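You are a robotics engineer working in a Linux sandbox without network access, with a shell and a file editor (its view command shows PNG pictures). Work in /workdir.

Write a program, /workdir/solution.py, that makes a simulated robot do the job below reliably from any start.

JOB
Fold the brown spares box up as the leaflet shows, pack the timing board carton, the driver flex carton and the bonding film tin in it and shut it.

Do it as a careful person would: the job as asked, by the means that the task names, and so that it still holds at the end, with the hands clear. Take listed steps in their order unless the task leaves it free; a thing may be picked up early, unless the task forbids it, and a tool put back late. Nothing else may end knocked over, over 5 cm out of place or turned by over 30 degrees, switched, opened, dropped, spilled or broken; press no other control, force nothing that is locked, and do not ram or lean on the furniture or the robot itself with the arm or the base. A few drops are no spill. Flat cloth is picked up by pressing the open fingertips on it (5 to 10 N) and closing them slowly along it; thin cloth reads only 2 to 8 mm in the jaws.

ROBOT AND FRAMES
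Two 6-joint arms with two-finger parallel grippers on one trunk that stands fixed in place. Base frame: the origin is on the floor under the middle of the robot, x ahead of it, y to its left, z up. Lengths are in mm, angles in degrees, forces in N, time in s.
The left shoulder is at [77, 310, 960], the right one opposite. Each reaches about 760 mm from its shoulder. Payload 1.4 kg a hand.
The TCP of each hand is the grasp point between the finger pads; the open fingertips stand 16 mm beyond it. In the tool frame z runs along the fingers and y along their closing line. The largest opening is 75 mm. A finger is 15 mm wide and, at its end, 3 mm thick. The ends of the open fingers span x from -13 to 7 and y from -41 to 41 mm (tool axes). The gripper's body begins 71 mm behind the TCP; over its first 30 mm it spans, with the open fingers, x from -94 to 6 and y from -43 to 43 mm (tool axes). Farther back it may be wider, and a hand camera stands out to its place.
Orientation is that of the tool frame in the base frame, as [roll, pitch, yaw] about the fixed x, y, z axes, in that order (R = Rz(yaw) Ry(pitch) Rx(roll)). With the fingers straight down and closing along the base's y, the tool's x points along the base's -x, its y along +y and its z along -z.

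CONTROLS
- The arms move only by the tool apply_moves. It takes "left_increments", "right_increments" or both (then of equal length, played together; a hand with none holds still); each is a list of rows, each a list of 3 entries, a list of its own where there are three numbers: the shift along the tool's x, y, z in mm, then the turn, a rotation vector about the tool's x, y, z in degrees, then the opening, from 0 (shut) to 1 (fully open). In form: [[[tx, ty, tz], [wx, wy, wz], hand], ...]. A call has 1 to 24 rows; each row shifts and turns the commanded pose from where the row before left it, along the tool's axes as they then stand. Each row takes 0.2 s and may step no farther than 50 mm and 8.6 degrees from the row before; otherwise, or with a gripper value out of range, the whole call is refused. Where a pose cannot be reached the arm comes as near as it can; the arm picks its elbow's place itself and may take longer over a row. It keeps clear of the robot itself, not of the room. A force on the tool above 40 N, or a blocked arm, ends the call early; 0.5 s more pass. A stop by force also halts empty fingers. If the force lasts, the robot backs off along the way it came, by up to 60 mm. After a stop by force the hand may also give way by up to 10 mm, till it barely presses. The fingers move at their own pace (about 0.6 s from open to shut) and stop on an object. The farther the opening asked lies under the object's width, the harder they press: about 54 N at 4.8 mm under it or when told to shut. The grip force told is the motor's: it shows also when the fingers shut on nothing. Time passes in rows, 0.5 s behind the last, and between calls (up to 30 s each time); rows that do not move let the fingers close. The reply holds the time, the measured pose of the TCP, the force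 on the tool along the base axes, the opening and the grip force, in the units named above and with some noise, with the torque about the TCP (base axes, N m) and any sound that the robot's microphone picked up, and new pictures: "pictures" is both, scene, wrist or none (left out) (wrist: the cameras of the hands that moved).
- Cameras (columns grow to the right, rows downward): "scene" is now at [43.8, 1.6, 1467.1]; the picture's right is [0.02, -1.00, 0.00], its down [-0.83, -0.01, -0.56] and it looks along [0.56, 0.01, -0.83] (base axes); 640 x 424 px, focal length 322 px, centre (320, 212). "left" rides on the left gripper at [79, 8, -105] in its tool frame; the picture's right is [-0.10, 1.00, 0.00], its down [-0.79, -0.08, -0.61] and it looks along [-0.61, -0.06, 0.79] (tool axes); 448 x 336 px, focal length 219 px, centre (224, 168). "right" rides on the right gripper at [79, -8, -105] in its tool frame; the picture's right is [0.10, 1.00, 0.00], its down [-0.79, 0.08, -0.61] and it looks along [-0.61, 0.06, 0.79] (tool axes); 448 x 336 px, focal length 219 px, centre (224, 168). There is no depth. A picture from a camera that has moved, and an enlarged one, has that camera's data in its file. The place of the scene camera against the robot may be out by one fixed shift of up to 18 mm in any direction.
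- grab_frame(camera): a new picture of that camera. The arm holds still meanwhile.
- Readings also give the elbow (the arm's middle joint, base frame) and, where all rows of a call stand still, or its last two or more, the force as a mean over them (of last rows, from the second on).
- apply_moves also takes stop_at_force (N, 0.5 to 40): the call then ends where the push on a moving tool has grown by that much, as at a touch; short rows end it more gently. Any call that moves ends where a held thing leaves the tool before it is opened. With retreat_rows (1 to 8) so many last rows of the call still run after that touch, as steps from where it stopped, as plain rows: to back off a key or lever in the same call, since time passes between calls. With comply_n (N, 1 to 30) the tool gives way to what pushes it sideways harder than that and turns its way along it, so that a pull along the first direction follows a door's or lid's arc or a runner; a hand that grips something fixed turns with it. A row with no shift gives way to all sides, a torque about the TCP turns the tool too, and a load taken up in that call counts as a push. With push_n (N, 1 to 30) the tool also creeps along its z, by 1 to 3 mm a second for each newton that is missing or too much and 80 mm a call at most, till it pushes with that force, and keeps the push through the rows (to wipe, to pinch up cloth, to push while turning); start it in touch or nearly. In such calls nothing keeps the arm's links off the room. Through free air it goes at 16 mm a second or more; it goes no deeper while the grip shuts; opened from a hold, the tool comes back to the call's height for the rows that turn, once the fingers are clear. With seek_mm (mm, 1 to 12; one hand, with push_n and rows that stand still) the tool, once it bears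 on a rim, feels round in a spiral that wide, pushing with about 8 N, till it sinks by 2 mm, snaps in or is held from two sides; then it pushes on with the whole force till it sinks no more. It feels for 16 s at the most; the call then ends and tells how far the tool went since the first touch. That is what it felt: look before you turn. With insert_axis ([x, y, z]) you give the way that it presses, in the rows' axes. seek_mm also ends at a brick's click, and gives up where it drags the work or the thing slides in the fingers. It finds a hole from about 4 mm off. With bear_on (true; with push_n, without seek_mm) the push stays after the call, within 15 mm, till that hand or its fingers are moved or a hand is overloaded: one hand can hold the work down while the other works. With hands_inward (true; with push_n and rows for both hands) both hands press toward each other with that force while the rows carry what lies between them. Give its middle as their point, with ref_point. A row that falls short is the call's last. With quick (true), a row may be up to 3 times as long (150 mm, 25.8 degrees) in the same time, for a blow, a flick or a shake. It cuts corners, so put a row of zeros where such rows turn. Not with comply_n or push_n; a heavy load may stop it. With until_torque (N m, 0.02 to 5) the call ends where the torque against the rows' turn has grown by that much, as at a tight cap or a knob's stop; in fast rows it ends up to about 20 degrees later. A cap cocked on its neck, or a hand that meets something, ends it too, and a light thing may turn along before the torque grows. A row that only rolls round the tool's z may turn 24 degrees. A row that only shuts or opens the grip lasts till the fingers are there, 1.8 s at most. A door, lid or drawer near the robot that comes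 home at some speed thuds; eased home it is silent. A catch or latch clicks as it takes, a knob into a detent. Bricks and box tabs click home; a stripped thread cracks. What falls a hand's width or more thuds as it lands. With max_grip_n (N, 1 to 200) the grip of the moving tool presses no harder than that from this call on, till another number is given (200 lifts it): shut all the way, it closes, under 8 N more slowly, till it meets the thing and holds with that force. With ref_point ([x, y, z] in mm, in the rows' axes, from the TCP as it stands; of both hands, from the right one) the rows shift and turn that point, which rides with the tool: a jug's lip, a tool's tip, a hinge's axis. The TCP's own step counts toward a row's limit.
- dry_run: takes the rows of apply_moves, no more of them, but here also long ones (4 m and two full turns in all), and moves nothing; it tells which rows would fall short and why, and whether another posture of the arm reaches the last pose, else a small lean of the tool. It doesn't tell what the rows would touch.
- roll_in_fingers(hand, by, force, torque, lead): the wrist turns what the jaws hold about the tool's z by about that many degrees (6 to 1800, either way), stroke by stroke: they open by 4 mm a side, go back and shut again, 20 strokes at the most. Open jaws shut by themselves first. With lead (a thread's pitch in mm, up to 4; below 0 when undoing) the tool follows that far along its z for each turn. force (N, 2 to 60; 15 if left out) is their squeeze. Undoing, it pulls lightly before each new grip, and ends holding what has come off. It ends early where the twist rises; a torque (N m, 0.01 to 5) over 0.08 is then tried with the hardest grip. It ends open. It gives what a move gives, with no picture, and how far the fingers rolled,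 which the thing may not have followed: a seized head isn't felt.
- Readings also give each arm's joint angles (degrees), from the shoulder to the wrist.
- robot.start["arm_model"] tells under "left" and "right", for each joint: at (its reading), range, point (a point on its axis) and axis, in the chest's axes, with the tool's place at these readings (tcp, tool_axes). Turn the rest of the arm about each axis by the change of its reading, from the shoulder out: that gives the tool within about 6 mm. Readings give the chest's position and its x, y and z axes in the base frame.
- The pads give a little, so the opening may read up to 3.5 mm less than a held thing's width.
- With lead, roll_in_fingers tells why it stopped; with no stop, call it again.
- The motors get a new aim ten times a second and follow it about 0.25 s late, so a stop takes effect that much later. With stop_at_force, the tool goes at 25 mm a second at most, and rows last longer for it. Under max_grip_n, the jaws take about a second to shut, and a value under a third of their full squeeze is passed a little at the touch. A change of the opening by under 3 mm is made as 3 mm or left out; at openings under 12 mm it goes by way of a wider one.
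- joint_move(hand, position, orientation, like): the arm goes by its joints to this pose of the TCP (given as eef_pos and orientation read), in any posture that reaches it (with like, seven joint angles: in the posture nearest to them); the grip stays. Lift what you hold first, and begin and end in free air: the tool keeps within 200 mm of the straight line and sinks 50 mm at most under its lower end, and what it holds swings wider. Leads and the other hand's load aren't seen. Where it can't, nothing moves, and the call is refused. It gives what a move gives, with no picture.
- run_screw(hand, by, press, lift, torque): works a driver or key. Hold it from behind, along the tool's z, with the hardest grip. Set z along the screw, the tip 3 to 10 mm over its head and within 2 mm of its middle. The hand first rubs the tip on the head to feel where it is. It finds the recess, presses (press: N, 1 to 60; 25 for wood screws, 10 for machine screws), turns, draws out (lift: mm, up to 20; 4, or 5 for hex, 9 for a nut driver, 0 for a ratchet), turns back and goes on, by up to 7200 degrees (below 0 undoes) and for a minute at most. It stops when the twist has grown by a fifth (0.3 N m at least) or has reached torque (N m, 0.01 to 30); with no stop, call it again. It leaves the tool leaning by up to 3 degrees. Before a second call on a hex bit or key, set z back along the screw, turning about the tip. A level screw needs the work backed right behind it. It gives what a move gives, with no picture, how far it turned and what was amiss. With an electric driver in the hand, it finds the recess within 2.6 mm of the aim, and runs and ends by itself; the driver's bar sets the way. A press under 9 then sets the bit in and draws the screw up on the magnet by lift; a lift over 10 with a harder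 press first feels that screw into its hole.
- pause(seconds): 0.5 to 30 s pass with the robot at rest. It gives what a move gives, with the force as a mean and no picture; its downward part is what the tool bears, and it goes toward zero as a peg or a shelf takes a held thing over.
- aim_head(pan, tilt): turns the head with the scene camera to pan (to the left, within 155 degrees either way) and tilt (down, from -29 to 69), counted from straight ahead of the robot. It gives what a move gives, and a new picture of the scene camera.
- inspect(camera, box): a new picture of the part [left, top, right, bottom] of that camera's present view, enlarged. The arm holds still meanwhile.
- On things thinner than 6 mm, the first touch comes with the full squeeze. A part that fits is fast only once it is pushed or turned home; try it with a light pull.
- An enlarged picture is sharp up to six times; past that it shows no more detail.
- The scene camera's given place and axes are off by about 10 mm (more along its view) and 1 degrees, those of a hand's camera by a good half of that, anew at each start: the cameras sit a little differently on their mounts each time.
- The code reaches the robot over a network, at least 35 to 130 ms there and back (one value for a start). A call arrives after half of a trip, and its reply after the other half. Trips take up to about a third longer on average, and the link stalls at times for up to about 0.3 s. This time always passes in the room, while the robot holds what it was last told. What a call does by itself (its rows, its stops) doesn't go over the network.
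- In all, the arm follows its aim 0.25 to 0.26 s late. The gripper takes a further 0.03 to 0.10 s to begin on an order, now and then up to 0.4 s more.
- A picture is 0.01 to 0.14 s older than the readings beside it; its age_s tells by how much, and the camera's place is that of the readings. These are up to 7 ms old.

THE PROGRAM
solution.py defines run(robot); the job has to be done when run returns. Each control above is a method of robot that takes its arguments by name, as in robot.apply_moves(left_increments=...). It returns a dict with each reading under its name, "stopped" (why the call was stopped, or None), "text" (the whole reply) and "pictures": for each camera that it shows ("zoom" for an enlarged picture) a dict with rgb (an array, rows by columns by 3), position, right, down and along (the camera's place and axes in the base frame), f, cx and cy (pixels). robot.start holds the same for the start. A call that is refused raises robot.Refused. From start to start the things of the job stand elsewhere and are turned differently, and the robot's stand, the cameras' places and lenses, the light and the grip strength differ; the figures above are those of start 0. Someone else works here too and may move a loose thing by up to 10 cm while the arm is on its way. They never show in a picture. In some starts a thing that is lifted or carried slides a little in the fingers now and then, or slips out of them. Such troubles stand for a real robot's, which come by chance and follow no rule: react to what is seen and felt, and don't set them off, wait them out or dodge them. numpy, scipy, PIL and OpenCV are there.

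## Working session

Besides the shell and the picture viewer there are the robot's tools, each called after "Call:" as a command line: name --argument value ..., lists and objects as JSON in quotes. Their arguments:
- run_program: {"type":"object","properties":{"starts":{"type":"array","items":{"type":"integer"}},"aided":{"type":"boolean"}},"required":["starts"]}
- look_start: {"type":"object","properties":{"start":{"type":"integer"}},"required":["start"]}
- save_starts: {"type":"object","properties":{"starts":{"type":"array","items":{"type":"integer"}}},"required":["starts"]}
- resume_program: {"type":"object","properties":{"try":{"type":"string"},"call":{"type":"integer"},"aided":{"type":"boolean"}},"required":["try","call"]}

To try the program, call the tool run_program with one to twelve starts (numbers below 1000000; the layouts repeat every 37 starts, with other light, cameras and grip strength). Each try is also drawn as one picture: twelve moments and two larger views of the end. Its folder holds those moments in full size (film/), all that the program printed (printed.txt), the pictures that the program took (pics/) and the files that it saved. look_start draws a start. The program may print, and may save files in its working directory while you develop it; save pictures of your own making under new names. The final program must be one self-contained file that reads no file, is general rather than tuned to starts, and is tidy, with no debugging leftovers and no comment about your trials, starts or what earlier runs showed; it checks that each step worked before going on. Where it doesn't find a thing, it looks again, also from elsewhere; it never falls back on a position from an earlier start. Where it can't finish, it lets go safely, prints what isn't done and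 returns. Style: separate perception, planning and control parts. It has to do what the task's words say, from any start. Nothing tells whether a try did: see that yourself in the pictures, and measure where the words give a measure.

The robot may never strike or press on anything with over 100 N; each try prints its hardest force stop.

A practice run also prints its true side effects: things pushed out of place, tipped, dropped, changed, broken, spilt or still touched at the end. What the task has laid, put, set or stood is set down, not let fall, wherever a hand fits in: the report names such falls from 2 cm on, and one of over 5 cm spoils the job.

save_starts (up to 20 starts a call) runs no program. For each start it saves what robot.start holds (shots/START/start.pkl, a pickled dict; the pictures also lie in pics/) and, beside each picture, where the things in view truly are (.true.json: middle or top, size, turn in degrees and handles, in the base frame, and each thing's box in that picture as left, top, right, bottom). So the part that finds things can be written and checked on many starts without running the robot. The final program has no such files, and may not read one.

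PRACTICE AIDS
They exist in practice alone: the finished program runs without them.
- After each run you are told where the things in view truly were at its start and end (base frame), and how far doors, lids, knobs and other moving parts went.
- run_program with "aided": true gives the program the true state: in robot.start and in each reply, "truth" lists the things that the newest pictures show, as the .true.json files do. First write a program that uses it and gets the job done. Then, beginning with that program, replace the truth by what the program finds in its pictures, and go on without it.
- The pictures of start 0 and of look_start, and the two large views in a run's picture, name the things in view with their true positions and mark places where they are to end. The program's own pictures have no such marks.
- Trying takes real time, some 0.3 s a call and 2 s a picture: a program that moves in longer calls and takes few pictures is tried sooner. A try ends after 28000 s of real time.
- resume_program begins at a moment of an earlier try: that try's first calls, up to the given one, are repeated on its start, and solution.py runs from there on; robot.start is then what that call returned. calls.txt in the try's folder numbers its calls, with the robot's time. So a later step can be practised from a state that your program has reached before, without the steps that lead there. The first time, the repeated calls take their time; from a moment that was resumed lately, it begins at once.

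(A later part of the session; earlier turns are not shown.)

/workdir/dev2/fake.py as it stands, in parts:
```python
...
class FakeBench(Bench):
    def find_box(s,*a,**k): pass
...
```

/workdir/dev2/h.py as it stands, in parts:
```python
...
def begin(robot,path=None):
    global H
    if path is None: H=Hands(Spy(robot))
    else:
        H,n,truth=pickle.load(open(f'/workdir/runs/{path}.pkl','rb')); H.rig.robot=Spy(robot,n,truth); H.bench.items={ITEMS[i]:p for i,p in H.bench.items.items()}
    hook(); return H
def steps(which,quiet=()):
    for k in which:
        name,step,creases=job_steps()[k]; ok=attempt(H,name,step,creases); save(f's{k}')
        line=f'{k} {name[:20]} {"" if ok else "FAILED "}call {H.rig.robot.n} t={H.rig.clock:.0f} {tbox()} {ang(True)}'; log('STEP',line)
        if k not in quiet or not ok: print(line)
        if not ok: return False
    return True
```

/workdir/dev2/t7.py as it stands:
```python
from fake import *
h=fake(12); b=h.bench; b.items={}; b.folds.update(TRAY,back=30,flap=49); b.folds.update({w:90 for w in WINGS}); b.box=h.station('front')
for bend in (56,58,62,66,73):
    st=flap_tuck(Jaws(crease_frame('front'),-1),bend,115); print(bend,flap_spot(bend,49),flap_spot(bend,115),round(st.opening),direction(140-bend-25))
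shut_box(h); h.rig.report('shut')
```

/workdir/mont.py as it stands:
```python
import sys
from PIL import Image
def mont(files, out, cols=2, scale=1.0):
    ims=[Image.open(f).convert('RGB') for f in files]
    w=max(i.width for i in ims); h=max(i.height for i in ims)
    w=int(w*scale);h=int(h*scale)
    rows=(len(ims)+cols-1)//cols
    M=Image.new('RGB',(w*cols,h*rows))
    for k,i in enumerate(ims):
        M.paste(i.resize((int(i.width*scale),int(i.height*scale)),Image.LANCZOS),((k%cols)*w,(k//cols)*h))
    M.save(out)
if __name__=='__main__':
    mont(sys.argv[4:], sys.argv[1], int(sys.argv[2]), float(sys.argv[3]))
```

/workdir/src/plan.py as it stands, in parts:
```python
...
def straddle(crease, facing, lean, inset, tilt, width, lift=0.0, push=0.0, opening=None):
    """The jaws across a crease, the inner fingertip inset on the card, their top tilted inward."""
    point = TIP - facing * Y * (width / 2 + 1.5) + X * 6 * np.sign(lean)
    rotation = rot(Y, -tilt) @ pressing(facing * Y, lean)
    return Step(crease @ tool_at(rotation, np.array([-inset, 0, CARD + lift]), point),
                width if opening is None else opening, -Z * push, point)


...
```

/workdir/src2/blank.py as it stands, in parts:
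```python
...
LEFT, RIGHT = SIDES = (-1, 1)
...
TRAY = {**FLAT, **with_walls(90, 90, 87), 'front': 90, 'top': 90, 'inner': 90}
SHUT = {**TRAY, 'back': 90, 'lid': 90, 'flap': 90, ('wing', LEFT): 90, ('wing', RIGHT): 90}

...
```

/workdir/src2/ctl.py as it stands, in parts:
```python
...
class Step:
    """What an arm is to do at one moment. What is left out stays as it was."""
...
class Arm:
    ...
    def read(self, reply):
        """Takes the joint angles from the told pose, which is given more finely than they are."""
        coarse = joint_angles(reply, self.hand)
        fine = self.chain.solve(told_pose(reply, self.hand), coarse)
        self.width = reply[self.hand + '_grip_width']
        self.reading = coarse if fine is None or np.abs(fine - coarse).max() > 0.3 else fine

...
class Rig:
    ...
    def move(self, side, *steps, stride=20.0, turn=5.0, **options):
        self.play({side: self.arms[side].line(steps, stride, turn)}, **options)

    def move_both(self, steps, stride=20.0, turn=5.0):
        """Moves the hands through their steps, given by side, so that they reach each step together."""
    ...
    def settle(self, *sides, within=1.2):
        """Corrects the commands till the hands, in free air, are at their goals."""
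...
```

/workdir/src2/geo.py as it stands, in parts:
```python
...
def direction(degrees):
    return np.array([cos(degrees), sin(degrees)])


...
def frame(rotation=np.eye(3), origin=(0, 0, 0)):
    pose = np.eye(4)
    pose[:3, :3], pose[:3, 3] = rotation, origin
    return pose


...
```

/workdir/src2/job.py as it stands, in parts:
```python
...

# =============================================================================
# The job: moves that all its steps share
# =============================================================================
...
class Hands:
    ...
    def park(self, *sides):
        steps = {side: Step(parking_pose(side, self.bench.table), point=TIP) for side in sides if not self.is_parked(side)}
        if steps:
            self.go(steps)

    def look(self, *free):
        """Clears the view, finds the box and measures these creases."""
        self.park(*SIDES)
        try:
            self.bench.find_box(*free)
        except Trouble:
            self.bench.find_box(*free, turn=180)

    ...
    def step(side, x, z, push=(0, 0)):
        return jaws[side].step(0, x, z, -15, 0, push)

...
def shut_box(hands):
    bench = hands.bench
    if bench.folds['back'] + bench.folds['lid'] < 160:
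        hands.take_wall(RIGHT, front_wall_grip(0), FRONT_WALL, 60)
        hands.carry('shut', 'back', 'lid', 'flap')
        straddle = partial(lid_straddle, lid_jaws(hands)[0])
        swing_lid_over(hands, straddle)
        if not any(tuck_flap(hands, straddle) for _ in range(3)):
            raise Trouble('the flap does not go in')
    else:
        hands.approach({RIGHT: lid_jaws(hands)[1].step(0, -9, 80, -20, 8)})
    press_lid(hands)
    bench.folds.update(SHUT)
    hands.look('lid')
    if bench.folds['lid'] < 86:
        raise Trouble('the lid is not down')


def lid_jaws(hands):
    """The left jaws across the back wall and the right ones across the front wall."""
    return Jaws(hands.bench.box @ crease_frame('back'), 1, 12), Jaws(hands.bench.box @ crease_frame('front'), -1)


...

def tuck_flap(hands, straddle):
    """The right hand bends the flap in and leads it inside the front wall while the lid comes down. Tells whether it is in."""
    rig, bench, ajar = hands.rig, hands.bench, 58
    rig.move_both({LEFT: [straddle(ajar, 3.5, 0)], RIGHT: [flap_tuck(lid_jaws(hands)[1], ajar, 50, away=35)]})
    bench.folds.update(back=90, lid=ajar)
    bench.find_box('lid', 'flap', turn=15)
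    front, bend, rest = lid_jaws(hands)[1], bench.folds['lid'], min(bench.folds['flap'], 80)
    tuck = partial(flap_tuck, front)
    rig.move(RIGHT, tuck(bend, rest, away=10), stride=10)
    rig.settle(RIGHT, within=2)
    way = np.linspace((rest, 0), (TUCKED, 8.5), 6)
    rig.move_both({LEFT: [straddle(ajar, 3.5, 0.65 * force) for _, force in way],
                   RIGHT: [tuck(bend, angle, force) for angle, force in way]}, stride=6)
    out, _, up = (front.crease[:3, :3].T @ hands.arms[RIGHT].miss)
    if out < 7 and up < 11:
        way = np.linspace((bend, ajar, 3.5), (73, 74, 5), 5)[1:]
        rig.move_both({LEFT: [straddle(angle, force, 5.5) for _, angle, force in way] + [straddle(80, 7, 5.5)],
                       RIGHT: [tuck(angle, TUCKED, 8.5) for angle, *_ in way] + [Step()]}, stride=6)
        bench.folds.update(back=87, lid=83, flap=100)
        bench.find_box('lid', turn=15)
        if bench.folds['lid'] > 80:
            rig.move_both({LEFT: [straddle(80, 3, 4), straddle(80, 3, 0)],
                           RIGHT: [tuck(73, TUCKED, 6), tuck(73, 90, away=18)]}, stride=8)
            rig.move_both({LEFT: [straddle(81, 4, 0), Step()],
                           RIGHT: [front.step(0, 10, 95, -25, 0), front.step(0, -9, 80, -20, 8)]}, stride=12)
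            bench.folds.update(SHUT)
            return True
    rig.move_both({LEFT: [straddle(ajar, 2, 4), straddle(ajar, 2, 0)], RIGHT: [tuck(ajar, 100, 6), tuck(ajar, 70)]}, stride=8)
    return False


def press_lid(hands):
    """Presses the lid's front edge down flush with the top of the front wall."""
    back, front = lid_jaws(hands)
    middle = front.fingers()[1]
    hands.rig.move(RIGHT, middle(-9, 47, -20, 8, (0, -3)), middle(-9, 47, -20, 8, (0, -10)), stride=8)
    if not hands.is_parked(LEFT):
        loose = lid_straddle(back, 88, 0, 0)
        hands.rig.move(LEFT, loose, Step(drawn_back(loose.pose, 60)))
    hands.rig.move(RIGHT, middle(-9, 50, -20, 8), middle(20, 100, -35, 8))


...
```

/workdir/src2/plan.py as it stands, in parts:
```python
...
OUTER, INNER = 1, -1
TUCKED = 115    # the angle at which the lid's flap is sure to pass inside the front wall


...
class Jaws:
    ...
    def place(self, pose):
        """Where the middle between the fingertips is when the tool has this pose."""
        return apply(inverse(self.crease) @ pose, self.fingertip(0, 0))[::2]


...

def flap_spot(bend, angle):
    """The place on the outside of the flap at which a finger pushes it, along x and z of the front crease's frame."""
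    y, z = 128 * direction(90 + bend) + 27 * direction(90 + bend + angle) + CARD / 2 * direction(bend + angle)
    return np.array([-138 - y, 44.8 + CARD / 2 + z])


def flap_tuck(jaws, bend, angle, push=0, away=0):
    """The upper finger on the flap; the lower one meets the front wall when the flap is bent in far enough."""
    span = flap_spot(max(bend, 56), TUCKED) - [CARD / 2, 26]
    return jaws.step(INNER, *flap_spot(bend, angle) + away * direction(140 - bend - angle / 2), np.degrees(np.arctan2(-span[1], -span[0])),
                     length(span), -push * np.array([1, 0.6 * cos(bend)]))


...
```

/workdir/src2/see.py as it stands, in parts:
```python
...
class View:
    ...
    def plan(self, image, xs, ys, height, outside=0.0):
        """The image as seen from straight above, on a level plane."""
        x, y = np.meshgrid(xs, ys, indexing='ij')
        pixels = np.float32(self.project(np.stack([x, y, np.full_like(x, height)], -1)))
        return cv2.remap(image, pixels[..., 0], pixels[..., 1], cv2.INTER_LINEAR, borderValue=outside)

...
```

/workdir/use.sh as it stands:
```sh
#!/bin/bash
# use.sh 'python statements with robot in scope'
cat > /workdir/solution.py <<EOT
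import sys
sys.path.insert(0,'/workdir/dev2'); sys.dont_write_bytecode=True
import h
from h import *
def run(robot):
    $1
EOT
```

Call:
resume_program --try "067_start12" --call 384 --aided true

```text
start 12: the program ran to its end; ended at 967 s after 171 calls; force stops 0; side effects: spares lid is still touched; picture: runs/068_start12/film.png
truly, at the start (base frame, mm): brown spares box middle [407.0, 56.0, 741.0], turned -94.0 degrees; timing board carton middle [461.0, 271.0, 749.0], turned -92.0 degrees; brown spares box inside top [408.0, 56.0, 743.0], turned -94.0 degrees; driver flex carton middle [341.0, -255.0, 749.0], turned -70.0 degrees; bonding film tin middle [511.0, -257.0, 749.0], turned -98.0 degrees; brown spares box front wall middle [315.0, 63.0, 741.0], turned to -0.0 degrees (shut 90.0, open 0.0); brown spares box wall top middle [289.0, 65.0, 741.0], turned to -0.0 degrees (shut 90.0, open 0.0); brown spares box inner wall middle [264.0, 66.0, 741.0], turned to 0.0 degrees (shut 90.0, open 0.0); brown spares box left front ear middle [321.0, 172.0, 741.0], turned to -0.0 degrees (shut 90.0, open 0.0); brown spares box left side middle [415.0, 165.0, 741.0], turned to 0.0 degrees (shut 90.0, open 0.0); brown spares box right front ear middle [304.0, -46.0, 741.0], turned to -0.0 degrees (shut 90.0, open 0.0); brown spares box right side middle [398.0, -53.0, 741.0], turned to 0.0 degrees (shut 90.0, open 0.0); brown spares box back wall middle [498.0, 49.0, 741.0], turned to -0.0 degrees (shut 90.0, open 0.0); brown spares box left back ear middle [506.0, 158.0, 741.0], turned to 0.0 degrees (shut 90.0, open 0.0); brown spares box right back ear middle [489.0, -60.0, 741.0], turned to 0.0 degrees (shut 90.0, open 0.0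); brown spares box lid middle [584.0, 43.0, 741.0], turned to 0.0 degrees (shut 90.0, open 0.0)
truly, at the end (base frame, mm): brown spares box middle [427.0, -80.0, 741.0], turned 2.0 degrees; timing board carton middle [378.0, -77.0, 752.0], turned -87.0 degrees; brown spares box inside top [426.0, -78.0, 743.0], turned 2.0 degrees; driver flex carton middle [461.0, -45.0, 752.0], turned 2.0 degrees; bonding film tin middle [463.0, -112.0, 752.0], turned -36.0 degrees; brown spares box lid middle [424.0, 4.0, 843.0], turned to 39.6 degrees (shut 90.0, open 0.0); brown spares box wall top middle [428.0, -146.0, 787.0], turned to 84.4 degrees (shut 90.0, open 0.0); brown spares box lid flap middle [425.0, -23.0, 912.0], turned to 65.1 degrees (shut 90.0, open 0.0); brown spares box front wall middle [428.0, -149.0, 764.0], turned to 89.4 degrees (shut 90.0, open 0.0); brown spares box left lid wing middle [343.0, -16.0, 844.0], turned to 89.9 degrees (shut 90.0, open 0.0); brown spares box inner wall middle [428.0, -142.0, 765.0], turned to 94.7 degrees (shut 90.0, open 0.0); brown spares box right lid wing middle [507.0, -11.0, 844.0], turned to 89.5 degrees (shut 90.0, open 0.0); brown spares box back wall middle [424.0, 1.0, 761.0], turned to 58.5 degrees (shut 90.0, open 0.0); brown spares box left back ear middle [363.0, -15.0, 764.0], turned to 87.2 degrees (shut 90.0, open 0.0); brown spares box right back ear middle [486.0, -12.0, 764.0], turned to 89.5 degrees (shut 90.0, open 0.0); brown spares box left side middle [340.0, -82.0, 764.0], turned to 89.5 degrees (shut 90.0, open 0.0)
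truly, parts that move: brown spares box front wall turns from 90 (shut) to 0 (open) degrees: -0 at the start, -0.4 to 90.7 on the way, 89.4 at the end; brown spares box wall top turns from 90 (shut) to 0 (open) degrees: -0 at the start, -0 to 90.1 on the way, 84.4 at the end; brown spares box inner wall turns from 90 (shut) to 0 (open) degrees: 0 at the start, 0 to 110.9 on the way, 94.7 at the end; brown spares box left front ear turns from 90 (shut) to 0 (open) degrees: -0 at the start, -0 to 90.2 on the way, 89.6 at the end; brown spares box left side turns from 90 (shut) to 0 (open) degrees: 0 at the start, 0 to 92 on the way, 89.5 at the end; brown spares box right front ear turns from 90 (shut) to 0 (open) degrees: -0 at the start, -0 to 92.7 on the way, 89.6 at the end; brown spares box right side turns from 90 (shut) to 0 (open) degrees: 0 at the start, 0 to 89.3 on the way, 89.2 at the end; brown spares box back wall turns from 90 (shut) to 0 (open) degrees: -0 at the start, -1.1 to 90.6 on the way, 58.5 at the end
While trying to shut the box: the flap does not go in.
While trying to shut the box: the flap does not go in.
While trying to shut the box: the right hand does not hold the wall.
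While trying to shut the box: the flap does not go in.
15 shut the box FAILED call 555 t=967 (427,-80,2) front=89 top=84 inner=95 Lfe=90 Ls=90 Rfe=90 Rs=89 back=58 Lbe=87 Rbe=90 lid=40 Lw=90 Rw=90 flap=65
```

```bash
cd /workdir/runs; cd $(ls | tail -1); cut -c1-200 log.txt | tail -n +12 | head -40
```

```text
398 swing_lid_over:609 t=747 (423,-55,1,tilt 1) |l [1 247 48] miss[1 1 -1] F[-0 0 -0] w0.0
399 swing_lid_over:611 t=749 (424,-55,1,tilt 1) |l [-0 166 41] miss[-0 1 -1] F[0 -1 -1] w0.0
400 swing_lid_over:612 t=752 back=91 Lbe=90 lid=14 (426,-59,0) |l [-1 54 96] miss[-1 -1 -3] F[1 -3 -1] w0.0
401 swing_lid_over:615 t=755 (426,-60,0) |l [-0 52 95] miss[-0 -2 -4] F[-0 -2 -2] w64.5
402 swing_lid_over:617 t=758 top=85 lid=16 (426,-54,0,tilt 2) |r [-2 -70 32] miss[-2 0 -4] F[-2 2 1] w25.8
403 swing_lid_over:618 t=760 lid=51 (425,-54,0) |l [-0 30 77] miss[-0 2 -6] F[0 -2 -1] w61.5 |r [-2 -70 33] miss[-2 0 -3] F[1 1 -0] w25.8
404 swing_lid_over:620 t=762 (425,-55,0) |r [1 -102 57] miss[1 2 2] F[0 -0 1] w25.8
405 tuck_flap:626 t=763 lid=55 (424,-60,0) |l [-1 23 73] miss[-1 0 -3] F[1 -1 -1] w61.5 |r [0 -84 136] miss[0 0 -0] F[-0 -0 0] w66.3
  LOOK 407 tuck_flap:628 share 0.85 [-3.  -6.5] -0.5 lid 56/55 flap 49/49
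408 tuck_flap:631 t=765 (424,-60,0) |r [-1 -67 120] miss[-1 1 -1] F[-1 0 -0] w69.3
409 tuck_flap:634 t=768 flap=122 (423,-59,0) |l [-4 54 51] miss[-3 -4 -1] F[0 -5 -0] w61.5 |r [-5 -39 81] miss[-5 4 -10] F[-0 4 -1] w69.3
410 tuck_flap:639 t=770 lid=67 flap=87 (424,-64,-1) |l [-3 39 56] miss[-2 -7 8] F[3 -9 -9] w58.2 |r [-5 -52 40] miss[-5 -1 -17] F[-4 6 5] w36.0
  LOOK 412 tuck_flap:642 share 0.73 [-3.1 -6.2] -0.6 lid 72/67
413 tuck_flap:650 t=772 back=87 lid=54 flap=63 (424,-66,0) |l [-3 29 78] miss[-2 -4 2] F[1 2 -0] w61.2 |r [1 -57 94] miss[-0 1 -4] F[-1 -0 -0] w66.9
414 tuck_flap:626 t=774 (424,-66,0) |l [-3 30 78] miss[-2 -2 1] F[-0 -1 -1] w61.2 |r [-0 -86 134] miss[-0 -2 -2] F[1 0 1] w66.9
  LOOK 416 tuck_flap:628 share 0.80 [-3.6 -4. ] -0.2 lid 52/55 flap 63/63
417 tuck_flap:631 t=776 (424,-66,0) |r [-2 -63 119] miss[-2 -0 -3] F[1 0 0] w69.9
418 tuck_flap:632 t=777 (424,-66,0) |r [0 -62 118] miss[0 1 -4] F[0 1 1] w69.9
419 tuck_flap:632 t=778 (424,-66,0) |r [1 -63 123] miss[1 -0 1] F[-2 -0 2] w69.9
420 tuck_flap:634 t=780 back=90 flap=120 (424,-61,1) |l [-3 56 54] miss[-3 -6 2] F[-3 -3 2] w61.5 |r [-3 -36 87] miss[-3 3 -11] F[1 4 0] w69.9
421 tuck_flap:639 t=782 inner=96 lid=65 flap=78 (425,-65,1) |l [-2 40 59] miss[-2 -9 10] F[4 -9 -10] w58.2 |r [-4 -50 44] miss[-4 1 -12] F[-2 5 5] w36.3
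  LOOK 423 tuck_flap:642 share 0.63 [-3.5 -6.1] -1.3 lid 70/65
424 tuck_flap:650 t=784 back=86 lid=55 flap=64 (424,-69,1) |l [-4 27 78] miss[-3 -6 2] F[1 -1 -1] w61.2 |r [1 -63 97] miss[2 -2 -1] F[1 -0 -1] w66.9
425 tuck_flap:626 t=786 (424,-69,1) |l [-4 29 77] miss[-3 -4 0] F[-0 -0 -2] w61.2 |r [-1 -85 135] miss[-1 -1 -2] F[1 -1 0] w66.9
  LOOK 427 tuck_flap:628 share 0.76 [-3.6 -2.3] -0.3 lid 53/56 flap 64/64
428 tuck_flap:631 t=788 (424,-69,1) |r [-1 -62 122] miss[-1 1 0] F[1 1 -1] w69.9
429 tuck_flap:634 t=790 back=90 flap=118 (423,-61,2) |l [-4 56 54] miss[-4 -7 1] F[-1 -3 0] w61.2 |r [-4 -37 88] miss[-4 3 -10] F[2 5 -0] w69.9
430 tuck_flap:639 t=792 top=83 lid=66 flap=80 (425,-66,1) |l [-1 41 58] miss[-2 -10 9] F[0 -8 -10] w57.9 |r [-4 -50 43] miss[-4 1 -14] F[-1 5 5] w35.7
  LOOK 432 tuck_flap:642 share 0.57 [-3.4 -6.1] -0.3 lid 71/66
433 tuck_flap:650 t=794 back=87 lid=54 flap=65 (424,-69,2) |l [-4 28 79] miss[-3 -6 3] F[0 1 -1] w60.9 |r [-1 -61 97] miss[0 0 -2] F[-1 1 1] w66.9
434 back_off:103 t=796 back=84 lid=51 (425,-74,2) |l [-1 31 80] miss[-1 -3 3] F[-0 0 1] w75.0
435 back_off:104 t=797 back=60 Lbe=87 lid=40 (424,-78,3) |l [-10 73 120] miss[3 1 -1] F[-1 1 1] w75.0
436 back_off:103 t=799 (424,-78,3) |r [-1 -61 97] miss[0 0 -1] F[-0 -1 0] w75.0
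437 back_off:104 t=801 (424,-78,3) |r [-1 -115 122] miss[0 1 0] F[2 -2 -1] w75.0
438 attempt:693 t=806 (424,-78,3) |l [-156 512 204] miss[-0 -2 0] F[-0 0 1] w75.0 |r [-165 -367 206] miss[1 -1 2] F[-0 1 -0] w75.0
  LOOK 440 attempt:693 share 0.86 [-3.3 -6.1] -1.0 back 50/60 lid 36/40 flap 64/65
441 take_wall:58 t=811 back=50 lid=36 (424,-78,3) |r [-2 -64 65] miss[-2 2 -1] F[-1 1 -0] w39.0
443 take_wall:59 t=812 (424,-78,3) |r [-2 -65 50] miss[-2 1 -1] F[-2 -1 0] w28.8
444 take_wall:61 t=813 (424,-78,3) |r [-2 -63 8] miss[-2 3 -1] F[1 1 -0] w28.8
445 take_wall:62 t=814 inner=97 (424,-76,3) |r [-2 -63 8] miss[-2 2 -1] F[0 0 -1] w8.4
```

```bash
cd /workdir && python3 mont.py tmp/a.png 2 0.9 runs/068_start12/fit_{407,412}.jpg
```

```text
(no output)
```

View /workdir/tmp/a.png

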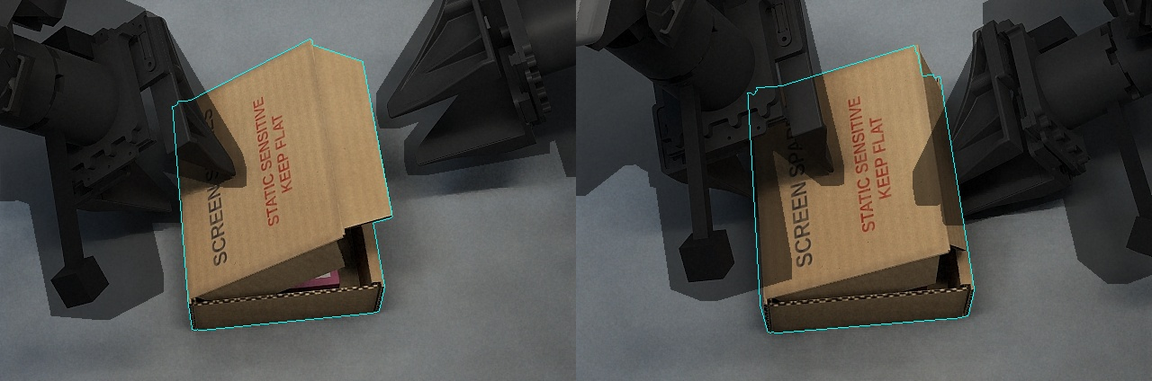

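```bash
cd /workdir && python3 - <<'E'
s=open('src2/plan.py').read()
i=s.index("def flap_spot"); j=s.index("# =============================================================================\n# Planning: picking")
s=s[:i]+'''def flap_spot(bend, angle):
    """The place on the outside of the flap at which a finger pushes it, along x and z of the front crease's frame."""
    y, z = 128 * direction(90 + bend) + 25 * direction(90 + bend + angle) + CARD / 2 * direction(bend + angle)
    return np.array([-138 - y, 44.8 + CARD / 2 + z])


def shoehorn(jaws, place, push=0):
    """One steep finger for the flap to slide on. With the other finger outside the front wall, it ends inside that wall."""
    return jaws.step(INNER, *place, -28, 21, (-push, 0))


'''+s[j:]
s=s.replace("TUCKED = 115    # the angle at which the lid's flap is sure to pass inside the front wall\n","")
open('src2/plan.py','w').write(s)
s=open('src2/job.py').read()
i=s.index("def tuck_flap"); j=s.index("def press_lid")
s=s[:i]+'''def tuck_flap(hands, straddle):
    """The right hand bends the flap in and leads it inside the front wall while the lid comes down. Tells whether it is in."""
    rig, bench, ajar = hands.rig, hands.bench, 62
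    rig.move_both({LEFT: [straddle(ajar, 3.5, 0)], RIGHT: [shoehorn(lid_jaws(hands)[1], (40, 120))]})
    bench.folds.update(back=90, lid=ajar)
    bench.find_box('lid', 'flap', turn=15)
    front, bend, rest = lid_jaws(hands)[1], bench.folds['lid'], min(bench.folds['flap'], 80)
    horn = partial(shoehorn, front)
    above = horn(flap_spot(bend, rest) + (6, 18))
    rig.move(RIGHT, above, stride=12)
    rig.settle(RIGHT, within=2)
    way = [(ajar, 3.5, flap_spot(bend, angle) + (2, 0), push) for angle, push in np.linspace((rest, 0), (100, 4.5), 5)]
    way += [(70, 5, (-15, 62), 5), (74, 6, (-14, 50), 5), (76, 7, (-17, 48), 8)]
    rig.move_both({LEFT: [straddle(angle, on_lid, 0.55 * push) for angle, on_lid, _, push in way],
                   RIGHT: [horn(place, push) for *_, place, push in way]}, stride=6)
    rig.move(LEFT, straddle(81, 10, 4.5), Step(), stride=5)
    bench.folds.update(back=87, lid=81, flap=105)
    bench.find_box('lid', turn=15)
    x, z = lid_jaws(hands)[1].place(hands.arms[RIGHT].pose)
    if bench.folds['lid'] < 78 or x > -3 or z > 55:
        rig.move_both({LEFT: [straddle(ajar, 2, 3), straddle(ajar, 2, 0)],
                       RIGHT: [horn(flap_spot(ajar, 95), 4), horn((30, 105))]}, stride=8)
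        return False
    rig.move_both({LEFT: [straddle(81, 7, 3), straddle(82, 5, 0), straddle(82, 4, 0)],
                   RIGHT: [horn((-15, 50), 4), horn((2, 78)), front.step(0, -9, 80, -20, 8)]}, stride=8)
    bench.folds.update(SHUT)
    return True


'''+s[j:]
open('src2/job.py','w').write(s)
E
cd dev2 && sed -i '/^for bend/,/st=flap/d' t7.py && python3 t7.py; cd ..; ./use.sh 'H=begin(robot,"067_start12/s14"); job.TRIES=1; steps([15]); H.park(*SIDES)'
```

```text
shut                   t=53 table=15:l@swing_lid_over:611
```

Call:
resume_program --try "067_start12" --call 384 --aided true

```text
start 12: the program ran to its end; ended at 785 s after 35 calls; force stops 0; side effects: none; picture: runs/069_start12/film.png
truly, at the start (base frame, mm): brown spares box middle [407.0, 56.0, 741.0], turned -94.0 degrees; timing board carton middle [461.0, 271.0, 749.0], turned -92.0 degrees; brown spares box inside top [408.0, 56.0, 743.0], turned -94.0 degrees; driver flex carton middle [341.0, -255.0, 749.0], turned -70.0 degrees; bonding film tin middle [511.0, -257.0, 749.0], turned -98.0 degrees; brown spares box front wall middle [315.0, 63.0, 741.0], turned to -0.0 degrees (shut 90.0, open 0.0); brown spares box wall top middle [289.0, 65.0, 741.0], turned to -0.0 degrees (shut 90.0, open 0.0); brown spares box inner wall middle [264.0, 66.0, 741.0], turned to 0.0 degrees (shut 90.0, open 0.0); brown spares box left front ear middle [321.0, 172.0, 741.0], turned to -0.0 degrees (shut 90.0, open 0.0); brown spares box left side middle [415.0, 165.0, 741.0], turned to 0.0 degrees (shut 90.0, open 0.0); brown spares box right front ear middle [304.0, -46.0, 741.0], turned to -0.0 degrees (shut 90.0, open 0.0); brown spares box right side middle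 [398.0, -53.0, 741.0], turned to 0.0 degrees (shut 90.0, open 0.0); brown spares box back wall middle [498.0, 49.0, 741.0], turned to -0.0 degrees (shut 90.0, open 0.0); brown spares box left back ear middle [506.0, 158.0, 741.0], turned to 0.0 degrees (shut 90.0, open 0.0); brown spares box right back ear middle [489.0, -60.0, 741.0], turned to 0.0 degrees (shut 90.0, open 0.0); brown spares box lid middle [584.0, 43.0, 741.0], turned to 0.0 degrees (shut 90.0, open 0.0)
truly, at the end (base frame, mm): brown spares box middle [421.0, -56.0, 741.0], turned 0.0 degrees; timing board carton middle [375.0, -53.0, 752.0], turned -90.0 degrees; brown spares box inside top [421.0, -54.0, 743.0], turned 0.0 degrees; driver flex carton middle [456.0, -27.0, 752.0], turned -1.0 degrees; brown spares box wall top middle [421.0, -122.0, 787.0], turned to 85.8 degrees (shut 90.0, open 0.0); brown spares box front wall middle [421.0, -125.0, 764.0], turned to 89.4 degrees (shut 90.0, open 0.0); brown spares box inner wall middle [421.0, -118.0, 765.0], turned to 93.3 degrees (shut 90.0, open 0.0); brown spares box lid flap middle [421.0, -113.0, 763.0], turned to 84.5 degrees (shut 90.0, open 0.0); brown spares box left side middle [334.0, -55.0, 764.0], turned to 89.7 degrees (shut 90.0, open 0.0); brown spares box left lid wing middle [339.0, -50.0, 767.0], turned to 90.0 degrees (shut 90.0, open 0.0)
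truly, parts that move: brown spares box front wall turns from 90 (shut) to 0 (open) degrees: -0 at the start, -0 to 90.5 on the way, 89.4 at the end; brown spares box wall top turns from 90 (shut) to 0 (open) degrees: -0 at the start, -0 to 87.8 on the way, 85.8 at the end; brown spares box inner wall turns from 90 (shut) to 0 (open) degrees: 0 at the start, 0 to 93.3 on the way, 93.3 at the end; brown spares box left front ear turns from 90 (shut) to 0 (open) degrees: -0 at the start, -0 to 89.6 on the way, 89.6 at the end; brown spares box left side turns from 90 (shut) to 0 (open) degrees: 0 at the start, 0 to 89.7 on the way, 89.7 at the end; brown spares box right front ear turns from 90 (shut) to 0 (open) degrees: -0 at the start, -0 to -0 on the way, -0 at the end; brown spares box right side turns from 90 (shut) to 0 (open) degrees: 0 at the start, 0 to 89.6 on the way, 89.6 at the end; brown spares box back wall turns from 90 (shut) to 0 (open) degrees: -0 at the start, -0 to 90.6 on the way, 87.3 at the end
15 shut the box call 419 t=784 (421,-56,0) front=89 top=86 inner=93 Lfe=90 Ls=90 Rfe=90 Rs=90 back=87 Lbe=89 Rbe=89 lid=95 Lw=90 Rw=90 flap=84
```

```bash
cd /workdir/runs; cd $(ls | tail -1); cut -c1-200 log.txt | tail -n +18 | head -30
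```

```text
404 swing_lid_over:620 t=762 (424,-56,0) |r [-1 -102 55] miss[-1 2 0] F[3 -0 -1] w24.9
405 tuck_flap:626 t=764 lid=62 (424,-59,0) |l [-2 22 69] miss[-2 0 -4] F[-0 -2 -4] w61.5 |r [-0 -109 118] miss[-0 0 -2] F[-1 -0 0] w21.9
  LOOK 407 tuck_flap:628 share 0.84 [-3.8 -6.1] -1.0 lid 63/62 flap 49/49
408 tuck_flap:632 t=765 (424,-59,0) |r [0 -75 116] miss[0 -1 1] F[-1 -1 -0] w21.9
409 tuck_flap:636 t=770 back=86 lid=85 flap=117 (423,-57,0) |l [-4 42 44] miss[-3 2 -7] F[2 -8 -4] w58.5 |r [1 -50 47] miss[1 2 -1] F[0 7 1] w21.3
410 tuck_flap:638 t=771 (423,-57,0) |l [-4 38 48] miss[-3 3 -3] F[2 -7 -10] w58.2
  LOOK 412 tuck_flap:640 share 0.80 [-3.1 -6.1] -0.9 lid 85/85
413 tuck_flap:646 t=774 lid=95 flap=84 (421,-56,0) |l [-5 19 42] miss[-4 3 -13] F[2 -0 -2] w58.5 |r [1 -61 80] miss[1 1 0] F[2 0 -2] w7.5
414 press_lid:656 t=776 (421,-56,0) |r [-2 -64 46] miss[-2 -4 -1] F[-1 1 -12] w7.2
415 press_lid:659 t=778 (421,-56,0) |l [-13 28 107] miss[-1 1 0] F[-2 0 0] w58.5
416 press_lid:660 t=780 (421,-56,0) |r [-0 -90 100] miss[-0 -1 0] F[0 -1 -1] w7.5
417 shut_box:591 t=784 (421,-56,0) |l [-169 503 204] miss[-1 2 0] F[-2 -0 -1] w58.5 |r [-156 -379 206] miss[-2 0 2] F[-0 0 0] w7.5
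  LOOK 419 shut_box:591 share 0.59 [-3.4 -3.5] -0.8 lid 90/95
STEP 15 shut the box call 419 t=784 (421,-56,0) front=89 top=86 inner=93 Lfe=90 Ls=90 Rfe=90 Rs=90 back=87 Lbe=89 Rbe=89 lid=95 Lw=90 Rw=90 flap=84
```

```bash
cd /workdir && python3 mont.py tmp/a.png 2 0.9 runs/069_start12/fit_{412,419}.jpg
```

```text
(no output)
```

View /workdir/tmp/a.png

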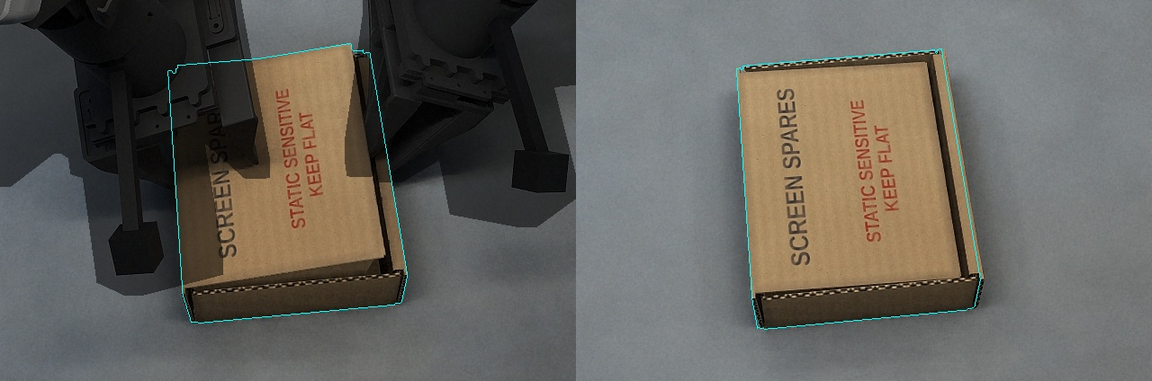

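```bash
cd /workdir && python3 - <<'E'
s=open('src2/job.py').read()
s=s.replace('''    rig.move_both({LEFT: [straddle(81, 7, 3), straddle(82, 5, 0), straddle(82, 4, 0)],
                   RIGHT: [horn((-15, 50), 4), horn((2, 78)), front.step(0, -9, 80, -20, 8)]}, stride=8)''','''    rig.move_both({LEFT: [straddle(81, 5, 3), straddle(81, 3, 0), straddle(81, 2.5, 0)],
                   RIGHT: [horn((-15, 50), 4), horn((2, 78)), front.step(0, -12, 82, -8, 16)]}, stride=8)''')
s=s.replace("lid_jaws(hands)[1].step(0, -9, 80, -20, 8)","lid_jaws(hands)[1].step(0, -12, 82, -8, 16)")
s=s.replace("middle(-9, 47, -20, 8, (0, -3)), middle(-9, 47, -20, 8, (0, -10))","middle(-12, 47, -8, 16, (0, -3)), middle(-12, 47, -8, 16, (0, -9))")
s=s.replace("middle(-9, 50, -20, 8), middle(20, 100, -35, 8)","middle(-12, 50, -8, 16), middle(20, 100, -30, 16)")
s=s.replace("    bench.folds.update(SHUT)\n    hands.look('lid')\n    if bench.folds['lid'] < 86:","    bench.folds.update(SHUT)\n    hands.look('lid')\n    if bench.folds['lid'] < 88:")
open('src2/job.py','w').write(s)
s=open('src2/blank.py').read()
s=s.replace("SHUT = {**TRAY, 'back': 90, 'lid': 90, 'flap': 90,","SHUT = {**TRAY, 'back': 88, 'lid': 92, 'flap': 88,")
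open('src2/blank.py','w').write(s)
s=open('dev2/h.py').read()
s+='''
def whole(robot):
    begin(robot); ok=steps(range(16),quiet=range(15))
    with suppress(Trouble): H.park(*SIDES)
'''
open('dev2/h.py','w').write(s)
E
cd dev2; python3 t7.py; cd ..; ./use.sh 'whole(robot)'
```

```text
shut                   t=54 table=15:l@swing_lid_over:611
```

Call:
run_program --starts '[7,0,15,18]' --aided true

```text
start 7: the program ran to its end; ended at 349 s after 227 calls; force stops 0; side effects: none; picture: runs/070_start7/film.png
truly, at the start (base frame, mm): brown spares box middle [457.0, 12.0, 741.0], turned 97.0 degrees; timing board carton middle [408.0, 247.0, 749.0], turned -86.0 degrees; brown spares box inside top [456.0, 12.0, 743.0], turned 97.0 degrees; driver flex carton middle [314.0, -265.0, 749.0], turned -67.0 degrees; bonding film tin middle [462.0, -260.0, 749.0], turned -99.0 degrees; brown spares box right back ear middle [353.0, 109.0, 741.0], turned to 0.0 degrees (shut 90.0, open 0.0); brown spares box right lid wing middle [265.0, 88.0, 741.0], turned to 0.0 degrees (shut 90.0, open 0.0); brown spares box back wall middle [366.0, 1.0, 741.0], turned to -0.0 degrees (shut 90.0, open 0.0); brown spares box lid middle [280.0, -10.0, 741.0], turned to 0.0 degrees (shut 90.0, open 0.0); brown spares box right side middle [444.0, 120.0, 741.0], turned to 0.0 degrees (shut 90.0, open 0.0); brown spares box left lid wing middle [290.0, -108.0, 741.0], turned to 0.0 degrees (shut 90.0, open 0.0); brown spares box lid flap middle [199.0, -20.0, 741.0], turned to 0.0 degrees (shut 90.0, open 0.0); brown spares box left back ear middle [380.0, -107.0, 741.0], turned to 0.0 degrees (shut 90.0, open 0.0); brown spares box right front ear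 middle [537.0, 132.0, 741.0], turned to -0.0 degrees (shut 90.0, open 0.0); brown spares box left side middle [471.0, -96.0, 741.0], turned to 0.0 degrees (shut 90.0, open 0.0); brown spares box front wall middle [548.0, 23.0, 741.0], turned to -0.0 degrees (shut 90.0, open 0.0)
truly, at the end (base frame, mm): brown spares box middle [370.0, -5.0, 742.0], turned -92.0 degrees; timing board carton middle [404.0, 340.0, 749.0], turned -86.0 degrees; brown spares box inside top [372.0, -5.0, 743.0], turned -92.0 degrees; driver flex carton middle [314.0, -265.0, 749.0], turned -67.0 degrees; bonding film tin middle [468.0, -298.0, 749.0], turned -99.0 degrees; brown spares box right front ear middle [274.0, -96.0, 764.0], turned to -11.1 degrees (shut 90.0, open 0.0); brown spares box left front ear middle [279.0, 91.0, 764.0], turned to -13.1 degrees (shut 90.0, open 0.0); brown spares box right side middle [368.0, -93.0, 764.0], turned to 87.2 degrees (shut 90.0, open 0.0); brown spares box left side middle [373.0, 82.0, 764.0], turned to 88.2 degrees (shut 90.0, open 0.0); brown spares box right back ear middle [458.0, -100.0, 764.0], turned to -11.4 degrees (shut 90.0, open 0.0)
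truly, parts that move: brown spares box right back ear turns from 90 (shut) to 0 (open) degrees: 0 at the start, -25.1 to 0.2 on the way, -11.4 at the end; brown spares box right lid wing turns from 90 (shut) to 0 (open) degrees: 0 at the start, 0 to 0.1 on the way, 0 at the end; brown spares box back wall turns from 90 (shut) to 0 (open) degrees: -0 at the start, -0 to 0.3 on the way, -0 at the end; brown spares box lid turns from 90 (shut) to 0 (open) degrees: 0 at the start, 0 to 0 on the way, -0 at the end; brown spares box right side turns from 90 (shut) to 0 (open) degrees: 0 at the start, 0 to 146.9 on the way, 87.2 at the end; brown spares box left lid wing turns from 90 (shut) to 0 (open) degrees: 0 at the start, 0 to 0.2 on the way, 0.2 at the end; brown spares box lid flap turns from 90 (shut) to 0 (open) degrees: 0 at the start, 0 to 0.2 on the way, 0.2 at the end; brown spares box left back ear turns from 90 (shut) to 0 (open) degrees: 0 at the start, -27.8 to 0.1 on the way, -13.1 at the end
While trying to calibrate the right arm: the right hand cannot reach [479. -51. 840.].
While trying to fold the right ears in: the left hand cannot reach [534. 100. 813.].
While trying to fold the right ears in: the left hand cannot reach [534. 100. 813.].
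While trying to fold the right ears in: the left hand cannot reach [534. 100. 813.].
While trying to fold the right ears in: the left hand cannot reach [534. 100. 813.].
8 fold the right ears  FAILED call 227 t=347 (370,-5,-92) Rbe=-11 Rs=87 Lbe=-13 Rfe=-11 Ls=88 Lfe=-13

start 0: the program ran to its end; ended at 838 s after 464 calls; force stops 0; side effects: none; picture: runs/070_start0/film.png
truly, at the start (base frame, mm): brown spares box middle [442.0, 23.0, 741.0], turned -69.0 degrees; timing board carton middle [501.0, 230.0, 749.0], turned -88.0 degrees; brown spares box inside top [444.0, 23.0, 743.0], turned -69.0 degrees; driver flex carton middle [436.0, -268.0, 749.0], turned -103.0 degrees; bonding film tin middle [534.0, -252.0, 749.0], turned -90.0 degrees; brown spares box left side middle [403.0, 125.0, 741.0], turned to 0.0 degrees (shut 90.0, open 0.0); brown spares box left front ear middle [315.0, 91.0, 741.0], turned to -0.0 degrees (shut 90.0, open 0.0); brown spares box left back ear middle [488.0, 157.0, 741.0], turned to 0.0 degrees (shut 90.0, open 0.0)
truly, at the end (base frame, mm): brown spares box middle [416.0, -31.0, 741.0], turned -1.0 degrees; timing board carton middle [369.0, -30.0, 752.0], turned -91.0 degrees; brown spares box wall top middle [415.0, -97.0, 787.0], turned to 85.6 degrees (shut 90.0, open 0.0); brown spares box front wall middle [415.0, -101.0, 764.0], turned to 89.4 degrees (shut 90.0, open 0.0); brown spares box inner wall middle [415.0, -94.0, 765.0], turned to 93.5 degrees (shut 90.0, open 0.0); brown spares box lid flap middle [415.0, -89.0, 771.0], turned to 87.6 degrees (shut 90.0, open 0.0)
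truly, parts that move: brown spares box left side turns from 90 (shut) to 0 (open) degrees: 0 at the start, 0 to 151.7 on the way, 90.7 at the end; brown spares box left front ear turns from 90 (shut) to 0 (open) degrees: -0 at the start, -42.2 to 160.5 on the way, 89.6 at the end; brown spares box left back ear turns from 90 (shut) to 0 (open) degrees: 0 at the start, -42.8 to 145.3 on the way, 90 at the end; brown spares box right front ear turns from 90 (shut) to 0 (open) degrees: -0 at the start, -23.6 to 159.9 on the way, 89.6 at the end; brown spares box back wall turns from 90 (shut) to 0 (open) degrees: -0 at the start, -4.1 to 90.6 on the way, 87.1 at the end; brown spares box left lid wing turns from 90 (shut) to 0 (open) degrees: 0 at the start, 0 to 153.8 on the way, 89.8 at the end; brown spares box front wall turns from 90 (shut) to 0 (open) degrees: -0 at the start, -0.1 to 90.6 on the way, 89.4 at the end; brown spares box wall top turns from 90 (shut) to 0 (open) degrees: -0 at the start, -0 to 89.9 on the way, 85.6 at the end
While trying to draw the blank into place: the box has been moved.
  !! 274 squeeze_front:370 stopped in row 2 (right hand): the held thing left the tool; the commanded pose is now the measured one
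While trying to shut the box: the box does not look as it should.
While trying to shut the box: the lid is not down.
While trying to shut the box: the right hand cannot reach [410.  34. 842.].
While trying to shut the box: the right hand cannot reach [409.  34. 842.].
15 shut the box FAILED call 464 t=833 (416,-31,-1) Ls=91 Lfe=90 Lbe=90 Rfe=90 back=87 Lw=90 front=89 top=86 lid=92 inner=94 Rs=89 Rbe=89 Rw=90 flap=88

start 15: the program ran to its end; ended at 305 s after 205 calls; force stops 0; side effects: none; picture: runs/070_start15/film.png
truly, at the start (base frame, mm): brown spares box middle [364.0, 15.0, 741.0], turned -115.0 degrees; timing board carton middle [358.0, 327.0, 749.0], turned 93.0 degrees; brown spares box inside top [365.0, 15.0, 743.0], turned -115.0 degrees; driver flex carton middle [248.0, -142.0, 749.0], turned -71.0 degrees; bonding film tin middle [378.0, -175.0, 749.0], turned -90.0 degrees; brown spares box left front ear middle [324.0, 154.0, 741.0], turned to -0.0 degrees (shut 90.0, open 0.0); brown spares box left side middle [410.0, 114.0, 741.0], turned to 0.0 degrees (shut 90.0, open 0.0); brown spares box front wall middle [280.0, 54.0, 741.0], turned to -0.0 degrees (shut 90.0, open 0.0); brown spares box wall top middle [257.0, 65.0, 741.0], turned to -0.0 degrees (shut 90.0, open 0.0); brown spares box inner wall middle [234.0, 76.0, 741.0], turned to 0.0 degrees (shut 90.0, open 0.0); brown spares box left back ear middle [492.0, 76.0, 741.0], turned to 0.0 degrees (shut 90.0, open 0.0); brown spares box right side middle [318.0, -84.0, 741.0], turned to 0.0 degrees (shut 90.0, open 0.0); brown spares box right front ear middle [232.0, -44.0, 741.0], turned to -0.0 degrees (shut 90.0, open 0.0); brown spares box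 right back ear middle [400.0, -122.0, 741.0], turned to 0.0 degrees (shut 90.0, open 0.0); brown spares box back wall middle [447.0, -23.0, 741.0], turned to -0.0 degrees (shut 90.0, open 0.0); brown spares box left lid wing middle [569.0, 29.0, 741.0], turned to 0.0 degrees (shut 90.0, open 0.0)
truly, at the end (base frame, mm): brown spares box middle [364.0, -15.0, 741.0], turned -94.0 degrees; timing board carton middle [358.0, 327.0, 749.0], turned 93.0 degrees; brown spares box inside top [366.0, -15.0, 743.0], turned -94.0 degrees; driver flex carton middle [385.0, -327.0, 749.0], turned -70.0 degrees; bonding film tin middle [303.0, -286.0, 749.0], turned -90.0 degrees; brown spares box left front ear middle [278.0, 86.0, 764.0], turned to -13.0 degrees (shut 90.0, open 0.0); brown spares box right front ear middle [264.0, -100.0, 764.0], turned to -10.8 degrees (shut 90.0, open 0.0); brown spares box right side middle [357.0, -102.0, 764.0], turned to 87.4 degrees (shut 90.0, open 0.0); brown spares box left side middle [371.0, 72.0, 764.0], turned to 88.3 degrees (shut 90.0, open 0.0); brown spares box right back ear middle [447.0, -114.0, 764.0], turned to -11.1 degrees (shut 90.0, open 0.0)
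truly, parts that move: brown spares box left front ear turns from 90 (shut) to 0 (open) degrees: -0 at the start, -27.8 to -0 on the way, -13 at the end; brown spares box left side turns from 90 (shut) to 0 (open) degrees: 0 at the start, 0 to 148.4 on the way, 88.3 at the end; brown spares box front wall turns from 90 (shut) to 0 (open) degrees: -0 at the start, -0 to 0.2 on the way, 0 at the end; brown spares box wall top turns from 90 (shut) to 0 (open) degrees: -0 at the start, -0 to -0 on the way, -0 at the end; brown spares box inner wall turns from 90 (shut) to 0 (open) degrees: 0 at the start, 0 to 0 on the way, -0 at the end; brown spares box left back ear turns from 90 (shut) to 0 (open) degrees: 0 at the start, -28.3 to 0.1 on the way, -13.3 at the end; brown spares box right side turns from 90 (shut) to 0 (open) degrees: 0 at the start, 0 to 146.5 on the way, 87.4 at the end; brown spares box right front ear turns from 90 (shut) to 0 (open) degrees: -0 at the start, -24 to 0.1 on the way, -10.8 at the end
While trying to calibrate the left arm: the left hand cannot reach [386. -12. 843.].
While trying to fold the right ears in: the left hand cannot reach [524.  98. 817.].
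While trying to fold the right ears in: the left hand cannot reach [524.  98. 817.].
While trying to fold the right ears in: the left hand cannot reach [524.  98. 817.].
While trying to fold the right ears in: the left hand cannot reach [524.  98. 817.].
8 fold the right ears  FAILED call 205 t=302 (364,-15,-94) Lfe=-13 Ls=88 Lbe=-13 Rs=87 Rfe=-11 Rbe=-11

start 18: the program ran to its end; ended at 886 s after 473 calls; force stops 0; side effects: none; picture: runs/070_start18/film.png
truly, at the start (base frame, mm): brown spares box middle [490.0, 150.0, 741.0], turned -57.0 degrees; timing board carton middle [514.0, 392.0, 749.0], turned -87.0 degrees; brown spares box inside top [491.0, 150.0, 743.0], turned -57.0 degrees; driver flex carton middle [422.0, -103.0, 749.0], turned -93.0 degrees; bonding film tin middle [532.0, -125.0, 749.0], turned -71.0 degrees; brown spares box left front ear middle [352.0, 191.0, 741.0], turned to -0.0 degrees (shut 90.0, open 0.0); brown spares box inner wall middle [369.0, 72.0, 741.0], turned to 0.0 degrees (shut 90.0, open 0.0); brown spares box right front ear middle [469.0, 7.0, 741.0], turned to -0.0 degrees (shut 90.0, open 0.0); brown spares box wall top middle [391.0, 86.0, 741.0], turned to -0.0 degrees (shut 90.0, open 0.0); brown spares box front wall middle [413.0, 100.0, 741.0], turned to -0.0 degrees (shut 90.0, open 0.0); brown spares box left side middle [431.0, 242.0, 741.0], turned to 0.0 degrees (shut 90.0, open 0.0); brown spares box right side middle [549.0, 58.0, 741.0], turned to 0.0 degrees (shut 90.0, open 0.0); brown spares box left back ear middle [508.0, 290.0, 741.0], turned to 0.0 degrees (shut 90.0, open 0.0); brown spares box back wall middle [567.0, 199.0, 741.0], turned to -0.0 degrees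 (shut 90.0, open 0.0); brown spares box right back ear middle [625.0, 107.0, 741.0], turned to 0.0 degrees (shut 90.0, open 0.0); brown spares box left lid wing middle [589.0, 330.0, 741.0], turned to 0.0 degrees (shut 90.0, open 0.0)
truly, at the end (base frame, mm): brown spares box middle [429.0, -58.0, 741.0], turned 0.0 degrees; timing board carton middle [386.0, -50.0, 752.0], turned -90.0 degrees; brown spares box inside top [429.0, -56.0, 743.0], turned 0.0 degrees; brown spares box wall top middle [429.0, -124.0, 787.0], turned to 85.7 degrees (shut 90.0, open 0.0); brown spares box front wall middle [429.0, -127.0, 764.0], turned to 89.3 degrees (shut 90.0, open 0.0); brown spares box inner wall middle [429.0, -120.0, 765.0], turned to 93.4 degrees (shut 90.0, open 0.0); brown spares box lid flap middle [429.0, -116.0, 769.0], turned to 86.8 degrees (shut 90.0, open 0.0); brown spares box left side middle [343.0, -58.0, 764.0], turned to 90.5 degrees (shut 90.0, open 0.0); brown spares box left lid wing middle [347.0, -54.0, 770.0], turned to 89.9 degrees (shut 90.0, open 0.0)
truly, parts that move: brown spares box left front ear turns from 90 (shut) to 0 (open) degrees: -0 at the start, -26.3 to 160 on the way, 89.6 at the end; brown spares box inner wall turns from 90 (shut) to 0 (open) degrees: 0 at the start, 0 to 111.2 on the way, 93.4 at the end; brown spares box right front ear turns from 90 (shut) to 0 (open) degrees: -0 at the start, -25.2 to 160 on the way, 89.6 at the end; brown spares box wall top turns from 90 (shut) to 0 (open) degrees: -0 at the start, -0 to 89.5 on the way, 85.7 at the end; brown spares box front wall turns from 90 (shut) to 0 (open) degrees: -0 at the start, -0.6 to 90.6 on the way, 89.3 at the end; brown spares box left side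 turns from 90 (shut) to 0 (open) degrees: 0 at the start, 0 to 147.4 on the way, 90.5 at the end; brown spares box right side turns from 90 (shut) to 0 (open) degrees: 0 at the start, 0 to 147 on the way, 89.1 at the end; brown spares box left back ear turns from 90 (shut) to 0 (open) degrees: 0 at the start, -26.7 to 150.1 on the way, 89.4 at the end
15 shut the box call 473 t=885 (429,-58,0) Lfe=90 inner=93 Rfe=90 top=86 front=89 Ls=90 Rs=89 Lbe=89 back=87 Rbe=89 Lw=90 lid=93 Rw=89 flap=87
```

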